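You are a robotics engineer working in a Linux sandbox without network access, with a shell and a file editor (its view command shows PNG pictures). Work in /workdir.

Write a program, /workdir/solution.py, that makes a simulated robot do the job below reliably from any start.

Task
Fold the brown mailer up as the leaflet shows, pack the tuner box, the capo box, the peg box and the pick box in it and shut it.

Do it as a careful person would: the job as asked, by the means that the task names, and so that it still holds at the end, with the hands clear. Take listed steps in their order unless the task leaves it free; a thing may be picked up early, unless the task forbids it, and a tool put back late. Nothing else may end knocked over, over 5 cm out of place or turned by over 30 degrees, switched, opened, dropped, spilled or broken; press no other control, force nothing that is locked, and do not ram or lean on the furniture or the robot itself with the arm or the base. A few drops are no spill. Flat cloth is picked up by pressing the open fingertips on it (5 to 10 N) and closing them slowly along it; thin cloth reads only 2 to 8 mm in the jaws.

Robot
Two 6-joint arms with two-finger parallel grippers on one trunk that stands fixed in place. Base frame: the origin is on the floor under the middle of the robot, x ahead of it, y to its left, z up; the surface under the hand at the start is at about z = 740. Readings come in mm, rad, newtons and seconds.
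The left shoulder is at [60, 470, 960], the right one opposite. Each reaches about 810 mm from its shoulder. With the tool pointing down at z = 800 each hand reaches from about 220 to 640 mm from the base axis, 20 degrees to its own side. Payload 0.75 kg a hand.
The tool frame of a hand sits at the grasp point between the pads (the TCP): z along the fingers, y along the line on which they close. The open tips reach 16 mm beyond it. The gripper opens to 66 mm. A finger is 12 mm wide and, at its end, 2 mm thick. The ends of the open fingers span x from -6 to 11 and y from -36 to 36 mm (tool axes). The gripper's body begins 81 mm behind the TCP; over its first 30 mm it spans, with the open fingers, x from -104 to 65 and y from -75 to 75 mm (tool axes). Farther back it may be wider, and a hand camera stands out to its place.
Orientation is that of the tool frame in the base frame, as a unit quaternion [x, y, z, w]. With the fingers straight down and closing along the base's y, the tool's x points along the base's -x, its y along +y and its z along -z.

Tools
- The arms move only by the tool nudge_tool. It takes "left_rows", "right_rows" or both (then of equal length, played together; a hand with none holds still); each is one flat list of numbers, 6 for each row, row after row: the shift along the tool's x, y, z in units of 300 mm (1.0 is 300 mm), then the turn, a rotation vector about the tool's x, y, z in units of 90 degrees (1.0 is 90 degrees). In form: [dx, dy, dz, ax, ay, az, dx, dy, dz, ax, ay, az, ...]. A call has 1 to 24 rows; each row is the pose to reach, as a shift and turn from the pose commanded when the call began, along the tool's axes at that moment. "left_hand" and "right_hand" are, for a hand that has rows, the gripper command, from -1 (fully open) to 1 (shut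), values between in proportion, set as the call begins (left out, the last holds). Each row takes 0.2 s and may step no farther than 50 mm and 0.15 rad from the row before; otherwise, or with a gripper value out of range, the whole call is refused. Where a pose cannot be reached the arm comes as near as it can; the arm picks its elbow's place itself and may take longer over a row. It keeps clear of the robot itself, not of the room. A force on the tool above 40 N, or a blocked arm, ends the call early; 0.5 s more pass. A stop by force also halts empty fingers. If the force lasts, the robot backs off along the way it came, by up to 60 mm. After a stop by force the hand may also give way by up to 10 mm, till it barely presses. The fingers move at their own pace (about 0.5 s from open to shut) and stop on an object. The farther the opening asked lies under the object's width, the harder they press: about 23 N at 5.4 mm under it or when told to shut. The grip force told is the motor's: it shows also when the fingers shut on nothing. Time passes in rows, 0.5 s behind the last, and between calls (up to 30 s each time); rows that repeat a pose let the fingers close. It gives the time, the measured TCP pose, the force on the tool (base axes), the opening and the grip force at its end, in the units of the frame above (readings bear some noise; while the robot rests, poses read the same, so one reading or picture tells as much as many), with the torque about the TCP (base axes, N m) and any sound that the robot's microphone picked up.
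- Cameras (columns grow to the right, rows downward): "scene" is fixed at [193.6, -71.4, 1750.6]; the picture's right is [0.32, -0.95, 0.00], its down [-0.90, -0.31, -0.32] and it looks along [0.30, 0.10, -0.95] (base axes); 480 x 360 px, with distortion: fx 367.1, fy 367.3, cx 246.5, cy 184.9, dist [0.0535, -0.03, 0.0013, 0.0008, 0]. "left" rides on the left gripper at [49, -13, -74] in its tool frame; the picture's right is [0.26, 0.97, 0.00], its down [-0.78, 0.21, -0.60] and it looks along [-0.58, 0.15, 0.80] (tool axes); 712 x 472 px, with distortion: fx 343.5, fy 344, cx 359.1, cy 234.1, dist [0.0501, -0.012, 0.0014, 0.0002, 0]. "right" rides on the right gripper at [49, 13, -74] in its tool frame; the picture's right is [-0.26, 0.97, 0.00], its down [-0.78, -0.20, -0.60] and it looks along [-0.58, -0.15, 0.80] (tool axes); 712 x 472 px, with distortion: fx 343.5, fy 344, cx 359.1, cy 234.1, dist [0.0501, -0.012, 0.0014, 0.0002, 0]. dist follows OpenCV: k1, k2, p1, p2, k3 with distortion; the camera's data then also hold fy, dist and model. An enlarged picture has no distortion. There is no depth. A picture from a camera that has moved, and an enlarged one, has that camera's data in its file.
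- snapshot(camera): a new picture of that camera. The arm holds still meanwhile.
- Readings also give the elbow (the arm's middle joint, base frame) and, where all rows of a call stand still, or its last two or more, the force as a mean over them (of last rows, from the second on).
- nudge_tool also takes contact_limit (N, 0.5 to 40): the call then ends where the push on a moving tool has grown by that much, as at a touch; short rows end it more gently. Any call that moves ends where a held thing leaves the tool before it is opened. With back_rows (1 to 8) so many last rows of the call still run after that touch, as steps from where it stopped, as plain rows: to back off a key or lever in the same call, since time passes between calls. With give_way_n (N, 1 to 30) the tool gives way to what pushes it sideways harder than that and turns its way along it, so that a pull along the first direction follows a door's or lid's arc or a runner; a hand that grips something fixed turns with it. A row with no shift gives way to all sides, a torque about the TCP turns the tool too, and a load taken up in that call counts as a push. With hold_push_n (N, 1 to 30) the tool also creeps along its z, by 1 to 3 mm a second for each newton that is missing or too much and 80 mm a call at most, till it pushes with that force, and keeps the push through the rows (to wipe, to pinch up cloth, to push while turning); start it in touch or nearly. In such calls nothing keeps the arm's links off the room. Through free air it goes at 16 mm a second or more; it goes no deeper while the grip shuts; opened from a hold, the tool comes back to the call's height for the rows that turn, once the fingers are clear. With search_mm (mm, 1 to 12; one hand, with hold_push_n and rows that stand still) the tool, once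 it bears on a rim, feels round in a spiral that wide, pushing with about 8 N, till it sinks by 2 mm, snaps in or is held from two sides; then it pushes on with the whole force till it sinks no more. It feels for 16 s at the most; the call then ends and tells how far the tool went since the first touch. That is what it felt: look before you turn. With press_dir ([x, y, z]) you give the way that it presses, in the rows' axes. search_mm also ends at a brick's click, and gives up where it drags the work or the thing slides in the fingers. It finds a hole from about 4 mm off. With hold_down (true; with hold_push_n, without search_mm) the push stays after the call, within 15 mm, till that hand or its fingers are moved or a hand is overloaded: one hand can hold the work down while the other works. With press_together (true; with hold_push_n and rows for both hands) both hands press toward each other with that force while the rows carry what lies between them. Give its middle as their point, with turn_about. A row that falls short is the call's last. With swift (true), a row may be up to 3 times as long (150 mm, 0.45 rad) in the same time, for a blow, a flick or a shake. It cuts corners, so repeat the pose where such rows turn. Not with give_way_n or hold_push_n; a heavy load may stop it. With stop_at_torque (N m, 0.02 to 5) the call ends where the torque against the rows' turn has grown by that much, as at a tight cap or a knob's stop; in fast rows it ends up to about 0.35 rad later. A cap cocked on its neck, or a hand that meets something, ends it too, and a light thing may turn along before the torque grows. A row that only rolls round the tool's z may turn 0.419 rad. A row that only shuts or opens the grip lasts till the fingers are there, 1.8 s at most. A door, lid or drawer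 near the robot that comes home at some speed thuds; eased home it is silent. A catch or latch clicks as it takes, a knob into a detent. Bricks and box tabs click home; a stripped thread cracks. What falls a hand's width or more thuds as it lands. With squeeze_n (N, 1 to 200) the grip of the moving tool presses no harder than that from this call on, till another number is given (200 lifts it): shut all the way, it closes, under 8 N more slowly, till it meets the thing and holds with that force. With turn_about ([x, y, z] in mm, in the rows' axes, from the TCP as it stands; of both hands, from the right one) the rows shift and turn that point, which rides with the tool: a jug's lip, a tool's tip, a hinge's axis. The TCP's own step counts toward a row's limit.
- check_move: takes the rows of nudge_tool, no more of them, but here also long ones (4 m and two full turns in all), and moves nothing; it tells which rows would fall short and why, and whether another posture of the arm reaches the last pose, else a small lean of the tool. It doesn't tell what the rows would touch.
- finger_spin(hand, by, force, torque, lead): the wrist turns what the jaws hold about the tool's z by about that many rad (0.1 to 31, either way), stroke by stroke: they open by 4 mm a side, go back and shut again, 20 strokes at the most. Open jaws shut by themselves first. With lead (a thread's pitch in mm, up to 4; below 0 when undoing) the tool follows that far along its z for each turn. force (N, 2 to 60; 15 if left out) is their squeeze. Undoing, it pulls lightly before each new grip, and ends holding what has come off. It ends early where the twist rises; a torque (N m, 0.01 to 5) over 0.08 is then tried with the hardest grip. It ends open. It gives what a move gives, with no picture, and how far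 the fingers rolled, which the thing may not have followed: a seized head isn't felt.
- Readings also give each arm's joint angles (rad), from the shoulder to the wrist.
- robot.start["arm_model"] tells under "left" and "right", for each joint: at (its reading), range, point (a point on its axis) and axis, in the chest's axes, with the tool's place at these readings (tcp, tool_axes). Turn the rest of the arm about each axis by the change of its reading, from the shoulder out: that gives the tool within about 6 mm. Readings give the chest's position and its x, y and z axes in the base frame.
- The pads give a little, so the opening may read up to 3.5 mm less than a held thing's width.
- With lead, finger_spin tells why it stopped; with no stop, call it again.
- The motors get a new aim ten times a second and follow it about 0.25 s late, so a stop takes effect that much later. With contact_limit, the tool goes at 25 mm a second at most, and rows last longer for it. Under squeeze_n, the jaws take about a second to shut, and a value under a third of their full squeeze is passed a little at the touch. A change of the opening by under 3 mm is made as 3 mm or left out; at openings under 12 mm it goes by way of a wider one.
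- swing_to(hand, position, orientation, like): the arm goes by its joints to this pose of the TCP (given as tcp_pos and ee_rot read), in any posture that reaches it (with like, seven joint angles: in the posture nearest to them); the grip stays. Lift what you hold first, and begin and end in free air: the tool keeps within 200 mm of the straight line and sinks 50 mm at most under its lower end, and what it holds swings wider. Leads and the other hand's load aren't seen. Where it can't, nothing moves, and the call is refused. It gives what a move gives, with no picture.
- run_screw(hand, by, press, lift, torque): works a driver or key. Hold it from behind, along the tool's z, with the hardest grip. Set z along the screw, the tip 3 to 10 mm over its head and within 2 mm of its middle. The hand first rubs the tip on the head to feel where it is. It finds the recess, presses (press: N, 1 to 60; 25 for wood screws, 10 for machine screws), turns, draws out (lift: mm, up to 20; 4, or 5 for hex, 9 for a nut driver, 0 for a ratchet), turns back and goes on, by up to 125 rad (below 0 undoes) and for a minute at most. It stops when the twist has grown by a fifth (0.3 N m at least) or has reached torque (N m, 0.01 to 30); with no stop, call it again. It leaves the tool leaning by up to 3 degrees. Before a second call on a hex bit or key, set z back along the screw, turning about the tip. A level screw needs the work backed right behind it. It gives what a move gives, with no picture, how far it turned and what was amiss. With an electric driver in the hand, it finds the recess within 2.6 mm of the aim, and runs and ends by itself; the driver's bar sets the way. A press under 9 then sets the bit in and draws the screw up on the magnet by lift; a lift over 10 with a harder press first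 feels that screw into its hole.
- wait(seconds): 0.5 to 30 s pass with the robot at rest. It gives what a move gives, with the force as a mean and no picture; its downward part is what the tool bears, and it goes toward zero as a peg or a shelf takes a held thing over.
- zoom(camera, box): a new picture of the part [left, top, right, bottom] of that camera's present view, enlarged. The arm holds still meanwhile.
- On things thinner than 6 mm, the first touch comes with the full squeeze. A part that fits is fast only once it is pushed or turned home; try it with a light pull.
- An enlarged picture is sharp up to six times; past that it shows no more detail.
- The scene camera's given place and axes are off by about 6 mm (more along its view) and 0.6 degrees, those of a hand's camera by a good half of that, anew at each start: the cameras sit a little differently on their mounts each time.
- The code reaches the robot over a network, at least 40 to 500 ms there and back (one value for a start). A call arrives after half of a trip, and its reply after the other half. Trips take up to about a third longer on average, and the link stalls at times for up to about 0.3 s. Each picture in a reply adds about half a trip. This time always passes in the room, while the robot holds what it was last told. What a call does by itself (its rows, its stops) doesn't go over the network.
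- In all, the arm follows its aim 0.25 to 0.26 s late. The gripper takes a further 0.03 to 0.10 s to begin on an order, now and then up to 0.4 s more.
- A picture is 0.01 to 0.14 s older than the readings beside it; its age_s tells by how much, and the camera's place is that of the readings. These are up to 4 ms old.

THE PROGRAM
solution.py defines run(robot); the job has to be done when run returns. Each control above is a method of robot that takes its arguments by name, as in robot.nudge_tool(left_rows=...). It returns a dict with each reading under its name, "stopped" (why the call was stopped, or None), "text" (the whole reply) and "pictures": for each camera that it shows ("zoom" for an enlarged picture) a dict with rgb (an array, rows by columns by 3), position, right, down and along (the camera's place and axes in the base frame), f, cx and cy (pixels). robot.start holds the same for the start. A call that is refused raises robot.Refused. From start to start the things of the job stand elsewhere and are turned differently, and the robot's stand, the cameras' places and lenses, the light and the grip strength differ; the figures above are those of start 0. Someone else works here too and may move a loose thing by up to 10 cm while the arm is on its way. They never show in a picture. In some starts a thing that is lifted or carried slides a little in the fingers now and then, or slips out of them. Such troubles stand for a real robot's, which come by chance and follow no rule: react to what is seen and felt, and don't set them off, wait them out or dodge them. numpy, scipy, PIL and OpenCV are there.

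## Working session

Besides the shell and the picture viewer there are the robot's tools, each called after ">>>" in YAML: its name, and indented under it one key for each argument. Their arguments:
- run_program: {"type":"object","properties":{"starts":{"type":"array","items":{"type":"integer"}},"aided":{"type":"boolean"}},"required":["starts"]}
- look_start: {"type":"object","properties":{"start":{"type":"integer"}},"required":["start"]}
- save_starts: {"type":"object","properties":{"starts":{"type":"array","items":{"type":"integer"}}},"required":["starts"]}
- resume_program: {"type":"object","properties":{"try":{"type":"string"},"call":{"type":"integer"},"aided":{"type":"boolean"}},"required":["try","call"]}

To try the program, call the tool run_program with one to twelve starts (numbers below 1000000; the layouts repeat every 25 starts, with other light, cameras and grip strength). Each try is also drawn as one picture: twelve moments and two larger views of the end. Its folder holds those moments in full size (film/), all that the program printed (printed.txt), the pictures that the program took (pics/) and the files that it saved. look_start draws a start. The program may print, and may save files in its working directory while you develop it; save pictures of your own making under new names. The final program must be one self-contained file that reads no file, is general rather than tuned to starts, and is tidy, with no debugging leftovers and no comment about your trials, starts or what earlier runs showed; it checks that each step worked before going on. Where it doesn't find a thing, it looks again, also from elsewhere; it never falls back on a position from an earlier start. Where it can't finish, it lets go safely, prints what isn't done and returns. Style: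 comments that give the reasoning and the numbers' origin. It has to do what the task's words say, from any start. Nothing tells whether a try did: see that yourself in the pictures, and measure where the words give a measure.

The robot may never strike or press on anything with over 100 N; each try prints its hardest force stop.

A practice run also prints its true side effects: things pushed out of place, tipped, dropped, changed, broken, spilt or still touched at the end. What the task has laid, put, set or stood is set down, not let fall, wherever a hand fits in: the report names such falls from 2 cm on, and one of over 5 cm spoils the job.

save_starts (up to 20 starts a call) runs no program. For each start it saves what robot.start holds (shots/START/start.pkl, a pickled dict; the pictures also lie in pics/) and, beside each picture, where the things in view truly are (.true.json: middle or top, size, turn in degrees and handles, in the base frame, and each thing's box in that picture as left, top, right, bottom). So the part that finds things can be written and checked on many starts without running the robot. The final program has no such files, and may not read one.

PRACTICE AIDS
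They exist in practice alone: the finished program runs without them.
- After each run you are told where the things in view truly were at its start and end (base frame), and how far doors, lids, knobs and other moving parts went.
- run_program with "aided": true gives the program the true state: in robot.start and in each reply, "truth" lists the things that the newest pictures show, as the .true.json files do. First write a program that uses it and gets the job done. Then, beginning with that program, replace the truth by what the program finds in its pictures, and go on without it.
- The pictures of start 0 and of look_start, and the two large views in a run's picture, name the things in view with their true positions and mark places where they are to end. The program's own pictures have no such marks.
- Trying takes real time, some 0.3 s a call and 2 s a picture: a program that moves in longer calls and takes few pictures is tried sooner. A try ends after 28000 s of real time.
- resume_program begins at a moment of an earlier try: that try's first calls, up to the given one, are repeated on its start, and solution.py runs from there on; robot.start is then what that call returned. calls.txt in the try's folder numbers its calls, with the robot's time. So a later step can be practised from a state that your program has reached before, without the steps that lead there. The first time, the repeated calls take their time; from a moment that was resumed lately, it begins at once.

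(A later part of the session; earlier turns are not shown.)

```bash
cd /workdir/w; wc -l src/*.py dv.py col.py; cat src/a_geom.py src/b_arm.py
```

```text
    67 src/a_geom.py
   311 src/b_arm.py
    93 src/c_model.py
   213 src/d_see.py
   190 src/e_look.py
   252 src/f_fold.py
   203 src/g_sides.py
   258 src/h_boxes.py
   144 src/i_lid.py
    89 src/j_job.py
   134 dv.py
   119 col.py
  2073 total
import re
from collections import namedtuple

import numpy as np
import cv2
from scipy.interpolate import interp1d
from scipy.ndimage import map_coordinates
from scipy.optimize import least_squares
from scipy.spatial.transform import Rotation

# --------------------------------------------------------------------------
# Small geometry helpers. Lengths are in mm throughout.
# --------------------------------------------------------------------------
TABLE = 740.0                          # height of the table top, from the task
UP = np.array([0.0, 0.0, 1.0])
MIRROR = np.diag([1.0, -1.0, 1.0])
LEFT, RIGHT = 1, -1                    # a side is the sign of y
HAND = {LEFT: 'left', RIGHT: 'right'}


class Trouble(Exception):
    """A step could not be done; the text says which."""


def sin(deg):
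    return np.sin(np.radians(deg))


def cos(deg):
    return np.cos(np.radians(deg))


def unit(v):
    v = np.asarray(v, float)
    return v / np.linalg.norm(v)


def rot(v):
    """Rotation matrix of a rotation vector."""
    return cv2.Rodrigues(np.asarray(v, float))[0]


def rotvec(R):
    return Rotation.from_matrix(R).as_rotvec()


def rot_y(a):
    c, s = np.cos(a), np.sin(a)
    return np.array([[c, 0, s], [0, 1, 0], [-s, 0, c]])


def rot_z(a):
    c, s = np.cos(a), np.sin(a)
    return np.array([[c, -s, 0], [s, c, 0], [0, 0, 1]])


def wrap(a):
    return (a + np.pi) % (2 * np.pi) - np.pi


def frame(z, y):
    """Tool axes with the fingers along z, closing as nearly along y as can be."""
    z = unit(z)
    y = unit(y - z * np.dot(y, z))
    return np.column_stack([np.cross(y, z), y, z])


from a_geom import *
# --------------------------------------------------------------------------
# Kinematics. Link lengths and ranges are those of robot.start["arm_model"];
# its third joint never moves and is left out.
# --------------------------------------------------------------------------
LOW = np.array([-3.054, -1.815, 0.035, -3.054, -1.832, -3.054])
HIGH = np.array([3.054, 1.222, 3.107, 3.054, 2.199, 3.054])
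WRIST_DOWN = np.array([0, 0, 0, 0, 1.5, 0])      # picks the unflipped wrist
DOWN = frame(-UP, [0, 1, 0])

# A joint stops short of its aim by its friction (rad), and sags by its load
# (rad per mm of lever). Both are added to every command, which brings the
# fingertips from about 8 mm to about 1.5 mm of the wanted path.
FRICTION = np.array([2.7, 11.5, 6.5, 2.5, 2.5, 2.5]) * 1e-3
SAG = np.array([0, 38, 24, 25, 25, 0]) * 1e-6
# Stiffness of the joints (N mm per rad), from the force read against their lag.
STIFFNESS = np.array([65, 200, 190, 15, 45, 10]) * 1e3
NO_PUSH = np.zeros(3)


def shoulder(side):
    return np.array([60.0, 470.0 * side, 960.0])


def chain(side, q):
    """Points on the joint axes, the axes, and the pose of the TCP."""
    s, top = -side, shoulder(side)
    waist = rot_z(s * q[0])
    upper = waist @ rot_y(q[1])
    fore = upper @ rot_y(q[2])
    rolled = fore @ rot_z(s * q[3])
    tool = rolled @ rot_y(q[4]) @ rot_z(s * q[5])
    elbow = top + upper @ [60, 0, 300]
    wrist = elbow + 300 * fore[:, 2]
    points = np.array([top, top, elbow, elbow, wrist, wrist])
    axes = np.array([s * UP, waist[:, 1], waist[:, 1], s * fore[:, 2], rolled[:, 1], s * tool[:, 2]])
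    return points, axes, wrist + 200 * tool[:, 2], tool


def forward(side, q):
    return chain(side, q)[2:]


def postures(side, p, R):
    """Both wrist postures that give the pose, with the elbow up."""
    s, w = -side, p - 200 * R[:, 2] - shoulder(side)
    upper, bend = np.hypot(60, 300), np.arctan2(60, 300)
    c = (w @ w - upper ** 2 - 300 ** 2) / (600 * upper)
    if abs(c) > 1:
        return []
    e = np.arccos(c)
    q0 = np.arctan2(w[1], w[0])
    q1 = np.arctan2(np.hypot(w[0], w[1]), w[2]) - np.arctan2(300 * np.sin(e), upper + 300 * c) - bend
    M = (rot_z(q0) @ rot_y(q1 + e + bend)).T @ R
    q3, q4, q5 = np.arctan2(M[1, 2], M[0, 2]), np.arccos(np.clip(M[2, 2], -1, 1)), np.arctan2(M[2, 1], -M[2, 0])
    return [np.array([s * q0, q1, e + bend, s * q3, q4, s * q5]),
            np.array([s * q0, q1, e + bend, wrap(s * q3 + np.pi), -q4, wrap(s * q5 + np.pi)])]


def lead(side, q, push=NO_PUSH):
    """How far the command has to lead the joints to bear the arm's weight and push (N) with the fingertips."""
    points, axes, tcp, tool = chain(side, q)
    load = np.array([tcp, points[4], tcp, tcp, tcp, tcp])
    return (SAG * np.cross(axes, load - points)[:, 2]
            + np.cross(axes, tcp + 16 * tool[:, 2] - points) @ push / STIFFNESS)


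def joint_line(start, end, count=60):
    """Joints turning evenly, but the two rolls wait while the wrist is stretched: there a pose doesn't tell them apart."""
    line = np.linspace(start, end, count)
    progress = np.r_[0, np.cumsum(np.clip(np.abs(line[1:, 4]) - 0.2, 1e-3, 0.3))]
    line[:, [3, 5]] = start[[3, 5]] + np.outer(progress / progress[-1], (end - start)[[3, 5]])
    return line


# What calibration finds for an arm, and how large each part may be: joint zeros
# (rad), the shoulder's place (mm) and lean (rad), the camera's place and turn.
ERROR_SPREAD = np.array([0.02, 0.01, 0.015, 0.05, 0.04, 0.05, 3, 3, 3, 0.007, 0.007,
                         3, 3, 3, 0.005, 0.005, 0.005])


Pose = namedtuple('Pose', 'p R push', defaults=[NO_PUSH])
PARKED = {side: Pose(np.array([290.0, 390.0 * side, 1010.0]), DOWN) for side in HAND}
ASIDE = {side: Pose(np.array([140.0, 700.0 * side, 1000.0]), rot_z(1.0 * side) @ DOWN) for side in HAND}


def between(a, b, t):
    a, b = Pose(*a), Pose(*b)
    return Pose(a.p + t * (b.p - a.p), a.R @ rot(t * rotvec(a.R.T @ b.R)), a.push + t * (b.push - a.push))


def steps_between(a, b, step, turn):
    """Rows needed at `step` mm, `turn` rad and 6 N a row."""
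    a, b = Pose(*a), Pose(*b)
    return 1 + int(max(np.linalg.norm(b.p - a.p) / step, np.linalg.norm(rotvec(a.R.T @ b.R)) / turn,
                       np.linalg.norm(b.push - a.push) / 6))


def moved(pose, by, push=NO_PUSH):
    return Pose(pose[0] + by, pose[1], push)


def withdrawn(pose, by):
    """The pose drawn back along the fingers."""
    return moved(pose, -by * pose[1][:, 2])


class Arm:
    """One arm: its readings, its last command and its calibration."""

    def __init__(self, side, start):
        self.side, self.name = side, HAND[side]
        self.errors = np.zeros(len(ERROR_SPREAD))
        self.read(start)
        self.wanted = self.q.copy()             # what the joints should read
        self.push = NO_PUSH
        self.command = self.q + lead(side, self.q)
        self.in_step = False                    # is `command` known exactly?
        picture = start['pictures'][self.name]
        p, R = forward(side, self.q)
        view = np.column_stack([picture['right'], picture['down'], picture['along']])
        self.mount = R.T @ (picture['position'] - p), Rotation.from_matrix(R.T @ view).as_matrix()

    def read(self, reply):
        """Take the readings; the TCP reading refines the rounded joint angles."""
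        q = np.delete(np.array(reply[self.name + '_joint angles']), 2)
        p = np.array(reply[self.name + '_tcp_pos'])
        R = Rotation.from_quat(reply[self.name + '_ee_rot']).as_matrix()
        points, axes, tcp, tool = chain(self.side, q)
        J = np.vstack([np.cross(axes, tcp - points).T, 100 * axes.T, 30 * np.eye(6)])
        miss = np.r_[p - tcp, 100 * rotvec(R @ tool.T), np.zeros(6)]
        self.q = q + np.linalg.lstsq(J, miss, rcond=None)[0]
        self.width, self.squeeze = reply[self.name + '_width'], reply[self.name + '_grip_force']
        self.force = np.array(reply[self.name + '_wrist_force'])

    def pose(self, q=None, errors=None):
        """Where the TCP truly is at these joint readings (by default the present ones)."""
        errors = self.errors if errors is None else errors
        p, R = forward(self.side, (self.q if q is None else q) + errors[:6])
        lean, top = rot([*errors[9:11], 0]), shoulder(self.side)
        return lean @ (p - top) + top + errors[6:9], lean @ R

    def aim(self):
        """Where the TCP was last sent."""
        return Pose(*self.pose(self.wanted), self.push)

    def postures(self, pose):
        """All joint readings within range that put the TCP at a true pose."""
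        lean, top = rot([*self.errors[9:11], 0]).T, shoulder(self.side)
        found = postures(self.side, lean @ (pose[0] - top - self.errors[6:9]) + top, lean @ pose[1])
        found = [q - self.errors[:6] for q in found]
        return [q for q in found if (q > LOW + 0.03).all() and (q < HIGH - 0.03).all()]

    def joints_for(self, pose, near=WRIST_DOWN):
        """The posture nearest to `near`, or None if the pose is out of reach."""
        return min(self.postures(pose), key=lambda q: np.abs(q - near).sum(), default=None)

    def follow(self, q, pose):
        """The joints at a pose close to that of q."""
        found = self.joints_for(pose, q)
        if found is None or np.abs(found - q).max() > 1:
            raise Trouble('the %s hand cannot reach %s' % (self.name, np.round(pose[0])))
        return found

    def can_follow(self, q, way):
        """Can the arm go straight through these poses, when it is at the first with the joints q?"""
        try:
            for a, b in zip(way, way[1:]):
                for t in np.linspace(0, 1, 1 + steps_between(a, b, 15, 0.07))[1:]:
                    q = self.follow(q, between(a, b, t))
        except Trouble:
            return False
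        return True

    def posture_for(self, way):
        """The nearest posture at the first pose from which the arm can follow all the others, or None."""
        starts = sorted(self.postures(way[0]), key=lambda q: np.abs(q - self.wanted).sum() + abs(q[3]))
        return next((q for q in starts if self.can_follow(q, way)), None)

    def camera(self, picture, q=None, errors=None):
        """The picture with its camera put where it truly was."""
        errors = self.errors if errors is None else errors
        p, R = self.pose(q, errors)
        view = R @ rot(errors[14:]) @ self.mount[1]
        return dict(picture, position=p + R @ (self.mount[0] + errors[11:14]),
                    right=view[:, 0], down=view[:, 1], along=view[:, 2])


class Arms:
    """Moves both arms along true paths. A `ways` maps a side to its poses."""

    def __init__(self, robot):
        self.robot = robot
        self.arm = {side: Arm(side, robot.start) for side in HAND}
        self.heard = []
        # A scene camera that stands far to one side looks through that arm's parking place.
        eye = robot.start['pictures']['scene']['position']
        self.parking = {side: ASIDE[side] if eye[1] * side > 400 else PARKED[side] for side in HAND}

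    def take(self, reply):
        for arm in self.arm.values():
            arm.read(reply)
        self.heard += re.findall(r'\w+', ' '.join(re.findall(r'heard: (.*)', reply['text'])))
        return reply

    def synchronise(self, arm):
        """Rows count from the last command, which is never reported; swing_to sets it outright."""
        p, R = forward(arm.side, arm.command)
        try:
            self.take(self.robot.swing_to(hand=arm.name, position=p.tolist(), orientation=Rotation.from_matrix(R).as_quat().tolist(),
                                          like=np.insert(arm.command, 2, 0).tolist()))
            arm.in_step = True
        except self.robot.Refused:
            arm.in_step = False

    def send(self, paths, **options):
        """Run paths of (joints, push), one entry a row. Returns the rows done and why it stopped, or None."""
        count = max(len(path) for path in paths.values())
        plans = {}
        for side, path in paths.items():
            path = [(self.arm[side].wanted, self.arm[side].push), *path, *[path[-1]] * (count + 2 - len(path))]
            aims = np.array([q + lead(side, q, push) for q, push in path])
            way = np.clip(np.diff(aims, axis=0) / 3e-4, -1, 1)
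            way[-2] = way[-3]                   # push till the joints are there, then relax
            plans[side] = [(*step, aim + FRICTION * w) for step, aim, w in zip(path[1:], aims[1:], way)]
        for part in np.array_split(np.arange(count + 2), (count + 25) // 24):
            for side, plan in plans.items():
                arm = self.arm[side]
                p0, R0 = forward(side, arm.command)
                poses = [forward(side, plan[i][2]) for i in part]
                rows = [np.r_[R0.T @ (p - p0) / 300, rotvec(R0.T @ R) / (np.pi / 2)] for p, R in poses]
                options[arm.name + '_rows'] = np.concatenate(rows).tolist()
            reply = self.take(self.robot.nudge_tool(**options))
            stopped = reply['stopped'] or ('out of reach' in reply['text'] and 'a row fell short')
            if stopped:
                for arm in self.arm.values():   # a stop drops the commands of both arms
                    arm.wanted, arm.push, arm.command = arm.q, NO_PUSH, arm.q + lead(arm.side, arm.q)
                for arm in self.arm.values():
                    self.synchronise(arm)
                row = re.search(r'row (\d+)', stopped)
                return part[0] + (int(row.group(1)) - 1 if row else 0), stopped
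            for side, plan in plans.items():
                self.arm[side].wanted, self.arm[side].push, self.arm[side].command = plan[part[-1]]
        return count, None

    def play(self, paths, jaws=None, **options):
        """Like send, but goes on after a force stop that happens on the path.

        The force read includes up to 20 N of joint friction, so a firm press can trip the limit."""
        for side, width in (jaws or {}).items():
            options[HAND[side] + '_hand'] = float(np.clip(1 - width / 33, -1, 1))
        holding = {side: [(arm.wanted, arm.push)] for side, arm in self.arm.items() if arm.push.any()}
        for _ in range(3):
            done, stopped = self.send(paths, **options)
            if not stopped:
                return
            paths = {side: path[max(0, min(done - 1, len(path) - 1)):] for side, path in {**holding, **paths}.items()}
            off = max(np.linalg.norm(forward(side, path[0][0])[0] - forward(side, self.arm[side].q)[0]) for side, path in paths.items())
            if 'left the tool' in stopped and off < 25:
                continue                        # a panel that springs away from the jaws counts as lost, too
            if 'force' not in stopped or off > 15 or not holding and not any(path[0][1].any() for path in paths.values()):
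                break
            paths = {side: [(path[0][0], 0.4 * path[0][1])] + [(q, 0.85 * push) for q, push in path] for side, path in paths.items()}
        raise Trouble('the move was stopped: ' + stopped)

    def move(self, ways, step=10.0, turn=0.07, **options):
        """Go straight through the poses, `step` mm and `turn` rad a row at most."""
        now = {side: self.arm[side].aim() for side in ways}
        paths = {side: [(self.arm[side].wanted, self.arm[side].push)] for side in ways}
        for k in range(max(len(way) for way in ways.values())):
            goal = {side: way[min(k, len(way) - 1)] for side, way in ways.items()}
            n = max(steps_between(now[side], goal[side], step, turn) for side in ways)
            for side, path in paths.items():
                for t in np.arange(1, n + 1) / n:
                    pose = between(now[side], goal[side], t)
                    path.append((self.arm[side].follow(path[-1][0], pose), pose.push))
            now = goal
        self.play({side: path[1:] for side, path in paths.items()}, **options)

    def free_line(self, arm, goal):
        return joint_line(arm.wanted, goal)

    def swing(self, ways, **options):
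        """Go through free air to the first pose of each way, in a posture that allows the rest of it."""
        goals = {side: self.arm[side].posture_for(way) for side, way in ways.items()}
        for side, q in goals.items():
            if q is None:
                raise Trouble('the %s hand cannot work at %s' % (HAND[side], np.round(ways[side][0][0])))
        lines = {side: self.free_line(self.arm[side], q) for side, q in goals.items()}
        # A row may step 50 mm and 0.15 rad; the rest is left for the friction term.
        rows = 0
        for side, line in lines.items():
            poses = [forward(side, q) for q in line]
            rows = np.maximum(rows, [max(np.linalg.norm(a[0] - b[0]) / 32, np.linalg.norm(rotvec(a[1].T @ b[1])) / 0.11, jump / 0.2)
                                     for a, b, jump in zip(poses, poses[1:], np.abs(np.diff(line, axis=0)).max(1))])
        rows = np.r_[0, np.cumsum(rows + 1e-6)]
        at = np.linspace(0, rows[-1], 2 + int(rows[-1]))[1:]
        self.play({side: [(q, NO_PUSH) for q in interp1d(rows, line, axis=0)(at)] for side, line in lines.items()}, **options)
        for side, q in goals.items():
            arm = self.arm[side]
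            if not arm.in_step or np.abs(arm.q - q).max() > 0.5:
                self.synchronise(arm)

    def grip(self, jaws, **options):
        """Set the openings (mm) and give the fingers time to get there."""
        self.play({side: [(self.arm[side].wanted, self.arm[side].push)] * 3 for side in jaws}, jaws, **options)

    def park(self, *sides):
        """Take the hands up and out of the scene camera's view of the work."""
        self.swing({side: [self.parking[side]] for side in sides or HAND})
```

```bash
cd /workdir/w; cat src/c_model.py src/d_see.py
```

```text
from b_arm import *
# --------------------------------------------------------------------------
# The mailer. Its own axes: origin in the middle of the floor panel, u toward
# the lid, v to the left, z up from the table. The outlines were measured on
# pictures of the flat blank. A fold angle is 0 when flat, 90 when made.
# --------------------------------------------------------------------------
CARD = 3.0                     # thickness
HINGE_Z = CARD / 2             # creases lie in the card's middle plane
WALL_U = 55.5                  # creases of the front and back wall
EAR_V, OUTER_V, TOP_V, INNER_V, EDGE_V = 90.0, 93.3, 150.4, 157.0, 211.3
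LID_U, FLAP_U, WING_V = 112.3, 218.5, 82.1
TAG = {LEFT: 'L', RIGHT: 'R'}


def make_panels():
    """name -> (parent, point on the crease, crease axis, flat outline)."""
    def flip(points, su, sv):
        return [(su * u, sv * v) for u, v in points]

    def strip(u0, u1, v0, v1):
        return [(-u0, v0), (u0, v0), (u1, v1), (-u1, v1)]

    notch = [(-112 + 11 * sin(a), 11 * cos(a)) for a in range(0, 181, 45)]
    flap = [(FLAP_U, 76.8), (249.5, 76.8), (259.5, 74.1), (266.8, 66.8), (269.5, 56.8)]
    ear = [(58.8, EAR_V), (58.8, 137), (62, 140.2), (94.5, 140.2), (108, 116), (110.5, EAR_V)]
    wing = [(114.8, WING_V), (118, 95), (128, 108), (143, 120), (160, 129.2), (196, 129.2), (212.5, WING_V)]
    panels = {
        'floor': (None, None, None, strip(WALL_U, WALL_U, -OUTER_V, OUTER_V)),
        'front': ('floor', (-WALL_U, 0), (0, 1),
                  [(-WALL_U, -EAR_V), (-WALL_U, EAR_V), (-112, EAR_V)] + notch + [(-112, -EAR_V)]),
        'back': ('floor', (WALL_U, 0), (0, -1), [(WALL_U, -EAR_V), (WALL_U, EAR_V), (LID_U, EAR_V), (LID_U, -EAR_V)]),
        'lid': ('back', (LID_U, 0), (0, -1), [(LID_U, -WING_V), (LID_U, WING_V), (FLAP_U, WING_V), (FLAP_U, -WING_V)]),
        'flap': ('lid', (FLAP_U, 0), (0, -1), flap + flip(flap[::-1], 1, -1)),
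    }
    for s, t in TAG.items():
        panels['backear' + t] = ('back', (0, EAR_V * s), (s, 0), flip(ear, 1, s))
        panels['frontear' + t] = ('front', (0, EAR_V * s), (s, 0), flip(ear, -1, s))
        panels['outer' + t] = ('floor', (0, OUTER_V * s), (s, 0), strip(56.5, 56.5, OUTER_V * s, TOP_V * s))
        panels['top' + t] = ('outer' + t, (0, TOP_V * s), (s, 0), strip(53, 52.6, TOP_V * s, INNER_V * s))
        panels['inner' + t] = ('top' + t, (0, INNER_V * s), (s, 0), strip(52.6, 49.6, INNER_V * s, EDGE_V * s))
        panels['wing' + t] = ('lid', (0, WING_V * s), (s, 0), flip(wing, 1, s))
    return panels


PANELS = make_panels()


class Mailer(dict):
    """The mailer's state: x, y (mm) and yaw (degrees) of its floor, how far the floor is
    tipped up about its front crease, and every fold angle."""

    def __missing__(self, name):
        return 0.0

    def but(self, **changes):
        return Mailer(self, **changes)

    def axes(self):
        return rot_z(np.radians(self['yaw'])) @ rot_y(-np.radians(self['tipped']))

    def point(self, uvz):
        front = np.array([self['x'] - WALL_U * cos(self['yaw']), self['y'] - WALL_U * sin(self['yaw']), TABLE])
        return (np.asarray(uvz, float) + [WALL_U, 0, 0]) @ self.axes().T + front

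    def local(self, p):
        return (p - self.point([0, 0, 0])) @ self.axes()

    def placed(self):
        """name -> (R, t) that take flat coordinates, z from the middle plane, to the room."""
        out = {'floor': (self.axes(), self.point([0, 0, HINGE_Z]))}
        for name, (parent, at, axis, _) in PANELS.items():
            if parent:
                R, t = out[parent]
                fold, at = rot(np.radians(self[name]) * np.array([*axis, 0.0])), np.array([*at, 0.0])
                out[name] = R @ fold, t + R @ (at - fold @ at)
        return out

    def tcp(self, side, uvz, R, tip, push=NO_PUSH):
        """The TCP pose that puts the tool point `tip` at uvz.

        All is given as for the left hand, and mirrored for the right one."""
        p = np.asarray(uvz, float) - R @ tip
        if side == RIGHT:
            p, R, push = MIRROR @ p, MIRROR @ R @ MIRROR, MIRROR @ push
        return Pose(self.point(p), self.axes() @ R, self.axes() @ push)

    def riding(self, side, panel, uv, R, tip, push=NO_PUSH):
        """Like tcp, but the place and R are given on a panel of the flat blank and fold with it."""
        turn, shift = self.placed()[panel + TAG[side] * (panel not in PANELS)]
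        flip = np.eye(3) if side == LEFT else MIRROR
        return Pose(turn @ flip @ (np.array([*uv, 0.0]) - R @ tip) + shift, turn @ flip @ R @ flip, push)


from c_model import *
# --------------------------------------------------------------------------
# Seeing the mailer. Its faces are brown; the table is grey and its cut edges
# are nearly black, so red minus blue drops to nothing along its outline.
# --------------------------------------------------------------------------


def project(camera, points):
    d = np.asarray(points, float) - camera['position']
    z = np.maximum(d @ camera['along'], 1.0)
    x, y = d @ camera['right'] / z, d @ camera['down'] / z
    if camera.get('dist') is not None:
        k1, k2, p1, p2, k3 = camera['dist']
        r2 = np.minimum(x * x + y * y, 3.0)
        g = 1 + k1 * r2 + k2 * r2 ** 2 + k3 * r2 ** 3
        x, y = (x * g + 2 * p1 * x * y + p2 * (r2 + 2 * x * x),
                y * g + p1 * (r2 + 2 * y * y) + 2 * p2 * x * y)
    return np.stack([camera['f'] * x + camera['cx'], camera.get('fy', camera['f']) * y + camera['cy']], -1)


def view_axes(camera):
    return np.column_stack([camera['right'], camera['down'], camera['along']])


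def shifted(camera, by):
    """The camera moved by by[:3] (mm) and turned by by[3:] (rad)."""
    view = rot(by[3:]) @ view_axes(camera)
    return dict(camera, position=camera['position'] + by[:3], right=view[:, 0], down=view[:, 1], along=view[:, 2])


def sample(image, pixels, outside=0.0):
    return map_coordinates(image, [pixels[..., 1], pixels[..., 0]], order=1, cval=outside)


def table_colour(rgb):
    """The table is the commonest of the bright things that are least brown."""
    f = cv2.GaussianBlur(rgb.astype(np.float32), (0, 0), 1.5)
    grey, warmth = f.mean(2), np.log((f[..., 0] + 4) / (f[..., 2] + 4))
    bright = grey > 0.6 * np.percentile(grey, 90)
    return np.median(f[bright & (warmth < np.percentile(warmth[bright], 10) + 0.1)], 0)


class Sight:
    """A picture with its true camera, its colours taken relative to the table's."""

    def __init__(self, camera, white=None):
        self.camera = camera
        white = table_colour(camera['rgb']) if white is None else white
        self.colour = cv2.GaussianBlur(camera['rgb'].astype(np.float32), (0, 0), 0.7) / white.astype(np.float32)
        self.brown = self.colour[..., 0] - self.colour[..., 2]
        # The arms are the only broad dark grey things; what they hide counts neither way.
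        dark = (self.colour.mean(2) < 0.42) & (self.brown < 0.05)
        arms = cv2.morphologyEx(dark.astype(np.uint8), cv2.MORPH_OPEN, np.ones((9, 9), np.uint8))
        self.brown[cv2.dilate(arms, np.ones((7, 7), np.uint8)) > 0] = np.nan


def make_marks(spacing=4.0):
    """Points along all panel borders: panel number, flat place, outward normal."""
    marks, fences = [], []
    for number, (_, _, _, outline) in enumerate(PANELS.values()):
        outline = np.array(outline, np.float32)
        if cv2.contourArea(outline, True) < 0:
            outline = outline[::-1]
        for a, b in zip(outline, np.roll(outline, -1, 0)):
            length = np.linalg.norm(b - a)
            t, n = (b - a) / length, int((length - 3) / spacing)
            marks += [(number, *(a + t * (1.5 + (k + 0.5) / n * (length - 3))), 0, t[1], -t[0], 0) for k in range(n)]
        hull = cv2.convexHull(outline)[:, 0].astype(float)
        sides = np.roll(hull, -1, 0) - hull
        normals = sides[:, ::-1] * [1, -1] / np.linalg.norm(sides, axis=1)[:, None]
        fences.append((normals, (normals * hull).sum(1)))
    marks = np.array(marks, float)
    return marks[:, 0].astype(int), marks[:, 1:4], marks[:, 4:7], fences


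MARK_PANEL, MARK_AT, MARK_OUT, FENCES = make_marks()


def panel_poses(mailer):
    placed = mailer.placed().values()
    return np.array([R for R, _ in placed]), np.array([t for _, t in placed])


def first_hit(poses, eye, targets):
    """For rays from the eye: how far along (1 is the target) a card face is met, and whose."""
    nearest, whose = np.full(len(targets), np.inf), np.full(len(targets), -1)
    for number, (R, t, (normals, limits)) in enumerate(zip(*poses, FENCES)):
        start, ray = (eye - t) @ R, (targets - eye) @ R
        far = (np.sign(start[2]) * CARD / 2 - start[2]) / (ray[:, 2] + 1e-12)
        hit = (far > 0) & (far < nearest) & ((start[:2] + far[:, None] * ray[:, :2]) @ normals.T < limits).all(1)
        nearest[hit], whose[hit] = far[hit], number
    return nearest, whose


class Border:
    """The marks at which a camera sees a brown face end, for one state of the mailer."""

    def __init__(self, mailer, camera):
        poses = panel_poses(mailer)
        R, t = poses[0][MARK_PANEL], poses[1][MARK_PANEL]
        eye, normal = camera['position'], R[:, :, 2]
        flat = MARK_AT + np.outer(np.sign(((eye - t) * normal).sum(1)), UP) * CARD / 2
        at, out = np.einsum('nij,nj->ni', R, flat) + t, np.einsum('nij,nj->ni', R, MARK_OUT)
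        distance = np.linalg.norm(at - eye, axis=1)
        ray, pixel = (at - eye) / distance[:, None], distance / camera['f']
        across = np.cross(np.cross(normal, out), ray)
        across /= np.linalg.norm(across, axis=1)[:, None]
        across *= np.sign((across * out).sum(1))[:, None]
        step = across * pixel[:, None]
        seen = (first_hit(poses, eye, at - 0.5 * step)[1] == MARK_PANEL) & (first_hit(poses, eye, at - 3 * step)[1] >= 0)
        # Just outside there has to be no other face, or else the panel's own dark cut edge.
        band = -CARD * np.sign(flat[:, 2]) * (normal * across).sum(1) / pixel
        beyond = np.minimum(first_hit(poses, eye, at + step)[0], first_hit(poses, eye, at + 3 * step)[0])
        keep = seen & (np.isinf(beyond) | (band > 1.8) & ((beyond - 1) * distance > 6))
        self.panel, self.flat, self.at = MARK_PANEL[keep], flat[keep], at[keep]
        self.pixels = project(camera, self.at)
        self.normals = project(camera, self.at + step[keep]) - self.pixels
        along = project(camera, self.at + np.cross(normal, out)[keep]) - self.pixels
        along /= np.linalg.norm(along, axis=1)[:, None]
        self.normals -= along * (self.normals * along).sum(1)[:, None]
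        self.normals /= np.linalg.norm(self.normals, axis=1)[:, None]

    def points(self, mailer):
        R, t = panel_poses(mailer)
        return np.einsum('nij,nj->ni', R[self.panel], self.flat) + t[self.panel]

    def match(self, sight, reach):
        """Search `reach` pixels either way. Returns the pixels found, which were, and which were in view."""
        steps = np.arange(-reach - 2, reach + 2.01, 0.5)
        brown = sample(sight.brown, self.pixels[:, None] + steps[None, :, None] * self.normals[:, None], np.nan)
        inner, outer = brown[:, :-8], np.minimum(brown[:, 8:], brown[:, 6:-2])
        drop = np.nan_to_num(brown[:, 2:-6] - brown[:, 6:-2])
        score = drop * ((outer < 0.55 * inner) & (inner > 0.05)) * (1 - 0.3 * (steps[4:-4] / reach) ** 2)
        rows, best = np.arange(len(score)), score.argmax(1)
        k = np.clip(best, 1, score.shape[1] - 2)
        a, b, c = drop[rows, k - 1], drop[rows, k], drop[rows, k + 1]
        offset = steps[4 + k] + 0.5 * np.clip((a - c) / (2 * (a - 2 * b + c) - 1e-9), -1, 1)
        found = (k == best) & (score[rows, k] > 0.025)
        return self.pixels + offset[:, None] * self.normals, found, np.isfinite(brown[:, len(steps) // 2])


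def robust_step(misses, x, spread, scale):
    """One Gauss-Newton step on pixel misses, with a prior of the given spread round 0."""
    e = misses(x)
    J = np.column_stack([(misses(x + d) - e) / d.sum() for d in np.diag(spread * 0.01)])
    weights = 1 / (1 + (e / scale) ** 2)
    H = J.T @ (J * weights[:, None]) + np.diag(spread ** -2.0)
    return x - np.linalg.solve(H, J.T @ (weights * e) + x / spread ** 2), H


def locate_camera(sight, mailer):
    """Where a camera stood, from its view of the flat blank: (camera, information matrix) or None."""
    told = sight.camera
    # An arm's pose is off by up to 6 degrees: first try picture shifts and rolls that large.
    mask = cv2.GaussianBlur(np.nan_to_num(np.clip(sight.brown / 0.2, 0, 1) * 2 - 1), (0, 0), 3)
    shifts = np.mgrid[-60:61:6, -60:61:6].reshape(2, -1).T
    best, x = -np.inf, np.zeros(6)
    for roll in np.radians(np.arange(-8, 9, 2)):
        border = Border(mailer, shifted(told, np.r_[0, 0, 0, roll * told['along']]))
        at = border.pixels + shifts[:, None]
        score = (sample(mask, at - 5 * border.normals) - sample(mask, at + 5 * border.normals)).sum(1)
        if score.max() > best:
            best, (du, dv) = score.max(), 0.85 * shifts[score.argmax()] / told['f']
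            x[3:] = roll * told['along'] + dv * told['right'] - du * told['down']
    for reach in (20, 12, 8, 5, 4, 3):
        border = Border(mailer, shifted(told, x))
        pixels, found, in_view = border.match(sight, reach)
        if found.sum() < 60:
            return None

        def misses(by):
            return ((project(shifted(told, by), border.at) - pixels) * border.normals).sum(1)[found]

        for _ in range(3):
            x, H = robust_step(misses, x, np.array([15, 15, 15, 0.1, 0.1, 0.1]), max(0.7, reach / 6))
    if (np.abs(misses(x)) < 1).sum() < 0.7 * in_view.sum():
        return None
    return shifted(told, x), H


def refine(sights, mailer, spread, reaches=(8, 5, 3, 3)):
    """Fit the named parts of the state; `spread` tells how far each may be off."""
    names, x = list(spread), np.zeros(len(spread))

    def state(by):
        return mailer.but(**{name: mailer[name] + d for name, d in zip(names, by)})

    for reach in reaches:
        borders = [Border(state(x), sight.camera) for sight in sights]
        matches = [border.match(sight, reach) for border, sight in zip(borders, sights)]

        def misses(by):
            return np.concatenate([((project(s.camera, b.points(state(by))) - m[0]) * b.normals).sum(1)[m[1]]
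                                   for s, b, m in zip(sights, borders, matches)])

        for _ in range(2):
            x, _ = robust_step(misses, x, np.array(list(spread.values()), float), max(0.7, reach / 5))
    return state(x)


def agreement(sights, mailer, names=PANELS):
    """How many border marks of these panels are in view, and the share of them that is seen in place."""
    numbers = [list(PANELS).index(name) for name in names]
    hits = total = 0
    for sight in sights:
        border = Border(mailer, sight.camera)
        pixels, found, in_view = border.match(sight, 3)
        mine = np.isin(border.panel, numbers) & in_view
        hits += (mine & found & (np.linalg.norm(pixels - border.pixels, axis=1) < 1.5)).sum()
        total += mine.sum()
    return total, hits / max(total, 1)
```

```bash
cd /workdir/w; cat src/e_look.py
```

```text
from d_see import *
# --------------------------------------------------------------------------
# Looking and calibrating.
# --------------------------------------------------------------------------
POSE = ('x', 'y', 'yaw')

# Views of the flat blank for calibration, as for the left hand: lean of the
# fingers toward the robot and toward the other side (as slopes), roll (rad),
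# the camera's distance, and how far left of the middle it looks. They differ
# in every joint and span the postures in which the hands then work.
CALIBRATION_VIEWS = ((0, 0.35, 0, 330, 60), (-0.1, 0.5, 1.5, 280, 30), (0, 1.2, 1.5, 260, 90),
                     (0, 1.4, 0, 260, 90), (0.3, 1.0, 0.4, 260, 20), (-0.5, 0.9, -1.3, 260, 60),
                     (0.3, 0.3, -1.2, 280, 110), (-0.6, 0.1, 2.4, 260, 110))


def find_blank(sight):
    """The flat blank anywhere within reach, by matching its shape on a map of the table."""
    cell, reach = 4.0, 75                       # mm; cells from the middle to the farthest corner
    xs, ys = np.arange(-100, 900, cell), np.arange(-600, 600, cell)
    ground = np.stack([*np.meshgrid(xs, ys, indexing='ij'), np.full((len(xs), len(ys)), TABLE)], -1)
    brown = sample(sight.brown, project(sight.camera, ground), np.nan)
    brown = np.nan_to_num(np.clip(brown / 0.2, 0, 1) * 2 - 1).astype(np.float32)
    best = -np.inf, None
    for yaw in range(-180, 180, 4):
        shape = np.zeros((2 * reach + 1,) * 2, np.uint8)
        for _, _, _, outline in PANELS.values():
            corners = np.array(outline) @ rot_z(np.radians(yaw))[:2, :2].T / cell + reach
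            cv2.fillPoly(shape, [np.round(corners[:, ::-1]).astype(np.int32)], 1)
        # Only a band each side of the outline counts, so the wooden floor gains nothing.
        brush = np.ones((7, 7), np.uint8)
        pattern = 2.0 * shape - cv2.erode(shape, brush) - cv2.dilate(shape, brush)
        score = cv2.matchTemplate(brown, pattern.astype(np.float32), cv2.TM_CCORR)
        i, j = np.unravel_index(score.argmax(), score.shape)
        if score[i, j] > best[0]:
            best = score[i, j], Mailer(x=xs[i + reach], y=ys[j + reach], yaw=float(yaw))
    return refine([sight], best[1], dict(x=10, y=10, yaw=5))


# Corners of the open hand in the tool's axes: fingers, cross bar, and the two cameras.
HAND_POINTS = np.array([(x, y * s, z) for s in (1, -1) for xs, y, z in (
    ((-4, 9), 36, 16), ((-13, 18), 48, -12), ((-22, 27), 61, -39), ((-24, 24), 77, -76),
    ((66,), 29, -66), ((-104,), 24, -95), ((-104,), 24, -150)) for x in xs], float)
DECK_X, DECK_Z = 175.0, 833.0          # the edge of the robot's own deck


def card_points(mailer):
    """Points all over the panels: every third border mark, and the same drawn halfway in."""
    R, t = panel_poses(mailer)
    middles = np.array([[*np.mean(panel[3], axis=0), 0] for panel in PANELS.values()])
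    number, border = np.tile(MARK_PANEL[::3], 2), MARK_AT[::3]
    flat = np.vstack([border, (border + middles[MARK_PANEL[::3]]) / 2])
    return np.einsum('nij,nj->ni', R[number], flat) + t[number]


def hand_gap(pose, width, points):
    """About how far a hand, opened this wide, is from these points, the table and the deck."""
    x, y, z = ((points - pose[0]) @ pose[1]).T
    y, behind = np.abs(y), 16 - z
    parts = ([np.abs(x - 2.5) - 6.5 - 0.33 * behind, y - width / 2 - 2.5 - 0.46 * np.minimum(behind, 66), -behind, behind - 90],
             [np.abs(x) - 32, y - 77, 90 - behind, behind - 240], [np.abs(x + 19) - 85, y - 29, 82 - behind, behind - 170])
    corners = pose[0] + HAND_POINTS @ pose[1].T
    return min(min(np.max(part, axis=0).min() for part in parts), corners[:, 2].min() - TABLE - 15,
               np.maximum(corners[:, 0] - DECK_X, corners[:, 2] - DECK_Z).min())


class Eyes(Arms):
    """The arms with their cameras and what is known of the mailer."""

    def __init__(self, robot):
        super().__init__(robot)
        self.scene = dict(robot.start['pictures']['scene'])
        self.scene_error = np.zeros(6)
        self.mailer = None

    def free_line(self, arm, goal):
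        """Straight in the joints if that clears the mailer; else from above, or by way of the parking place."""
        if self.mailer is None:
            return joint_line(arm.wanted, goal, 120)
        points, start, options = card_points(self.mailer), arm.wanted, []

        def gap(q):
            return hand_gap(arm.pose(q), max(arm.width, 30), points)

        def raised(q, by):
            return arm.joints_for(moved(arm.pose(q), by * UP), q)

        parked, enough = arm.joints_for(PARKED[arm.side]), min(15, gap(start) - 2, gap(goal) - 2)
        for via in ([], [raised(goal, 60)], [raised(start, 60)], [raised(start, 60), raised(goal, 60)],
                    [parked], [parked, raised(goal, 60)], [raised(start, 60), parked, raised(goal, 60)]):
            if all(q is not None for q in via):
                stops = [start, *via, goal]
                line = np.vstack([joint_line(a, b, 120 // (len(via) + 1)) for a, b in zip(stops, stops[1:])])
                options.append((min(map(gap, line[::2])), line))
                if options[-1][0] >= enough:
                    break
        return max(options, key=lambda option: option[0])[1]

    def overview(self):
        return Sight(shifted(self.robot.snapshot(camera='scene')['pictures']['scene'], self.scene_error))

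    def close_view(self, points):
        """An enlarged scene picture that just holds these points."""
        pixels = project(shifted(self.scene, self.scene_error), points)
        size = np.array(self.scene['rgb'].shape[1::-1], float)
        middle = (pixels.max(0) + pixels.min(0)) / 2
        half = size / 2 * np.clip(((np.ptp(pixels, axis=0) + 12) / size).max(), 1 / 6, 1)
        middle = np.clip(middle, half, size - half)
        box = [int(round(v)) for v in (*(middle - half), *(middle + half))]
        return Sight(shifted(self.robot.zoom(camera='scene', box=box)['pictures']['zoom'], self.scene_error))

    def mailer_view(self, mailer=None, names=PANELS):
        placed = (mailer or self.mailer).placed()
        return self.close_view([placed[n][0] @ [*p, 0] + placed[n][1] for n in names for p in PANELS[n][3]])

    def hand_view(self, side):
        arm = self.arm[side]
        return Sight(arm.camera(self.robot.snapshot(camera=arm.name)['pictures'][arm.name]))

    def look_for_blank(self):
        """Find the flat blank with the scene camera. Returns the close view too."""
        for _ in range(3):
            rough = find_blank(self.overview())
            sight = self.mailer_view(rough)
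            located = locate_camera(sight, rough)
            if located:
                return refine([sight], rough, dict(x=10, y=10, yaw=5)), sight
            self.park()
        raise Trouble('the flat mailer was not found')

    def calibration_views(self, side, blank):
        arm, views = self.arm[side], []
        for back, across, roll, distance, v in CALIBRATION_VIEWS:
            R = frame([-back, -side * across, -1], [0, 1, 0]) @ rot_z(side * roll)
            eye = blank.point([20, 0, 0]) + [0, side * v, 0] - distance * R @ unit([-0.35, 0, 0.93])
            eye[0] = max(eye[0], 270)           # off the robot's deck
            p = eye - R @ arm.mount[0]
            p[2] = max(p[2], TABLE + 100)
            while (q := arm.joints_for((p, R))) is None or q[2] < 0.6:
                p += [-3, 10 * side, 0]         # back toward the shoulder till the elbow is bent
                if abs(p[1]) > 400:
                    break
            else:
                self.swing({side: [(p, R)]})
                sight = self.hand_view(side)
                located = locate_camera(sight, blank)
                if located:
                    # Edge noise of half a pixel, plus what the arm model can't explain.
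                    spread = np.linalg.inv(located[1]) / 4 + np.diag([0.3] * 3 + [0.001] * 3) ** 2
                    views.append((arm, arm.q.copy(), located[0], np.linalg.cholesky(np.linalg.inv(spread)).T))
        self.park(side)
        return views

    def calibrate(self):
        """Use the flat blank as a target to find the errors of both arms and all cameras."""
        n = len(ERROR_SPREAD)
        spread = np.r_[ERROR_SPREAD, ERROR_SPREAD, 12, 12, 0.02]
        for _ in range(4):
            blank, sight = self.look_for_blank()
            views = {side: self.calibration_views(side, blank) for side in HAND}
            after, _ = self.look_for_blank()
            if max(abs(after[k] - blank[k]) for k in POSE) > 1 or min(map(len, views.values())) < 5:
                continue                        # it was moved meanwhile, or badly seen
            middle = blank.point([0, 0, 0])

            def corrected(camera, x):
                """A camera located against the blank, when the blank truly lies x[-3:] farther."""
                lever = camera['position'] - middle
                return shifted(camera, np.r_[rot_z(x[-1]) @ lever - lever + [x[-3], x[-2], 0], 0, 0, x[-1]])

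            def misses(x):
                out = [x / spread]
                for arm, q, located, weight in views[LEFT] + views[RIGHT]:
                    model = arm.camera({}, q, x[:n] if arm.side == LEFT else x[n:2 * n])
                    seen = corrected(located, x)
                    out.append(weight @ np.r_[model['position'] - seen['position'],
                                              rotvec(view_axes(model) @ view_axes(seen).T)])
                return np.concatenate(out)

            fit = least_squares(misses, 0 * spread, x_scale=spread, loss='soft_l1', f_scale=3, max_nfev=12)
            if np.median(np.abs(fit.fun[len(spread):])) > 2:
                continue
            x = fit.x
            self.arm[LEFT].errors, self.arm[RIGHT].errors = x[:n], x[n:2 * n]
            seen, told = corrected(locate_camera(sight, blank)[0], x), sight.camera
            self.scene_error = np.r_[seen['position'] - told['position'], rotvec(view_axes(seen) @ view_axes(told).T)]
            self.mailer = blank.but(x=blank['x'] + x[-3], y=blank['y'] + x[-2], yaw=blank['yaw'] + np.degrees(x[-1]))
            return
        raise Trouble('the arms could not be calibrated on the flat mailer')
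```

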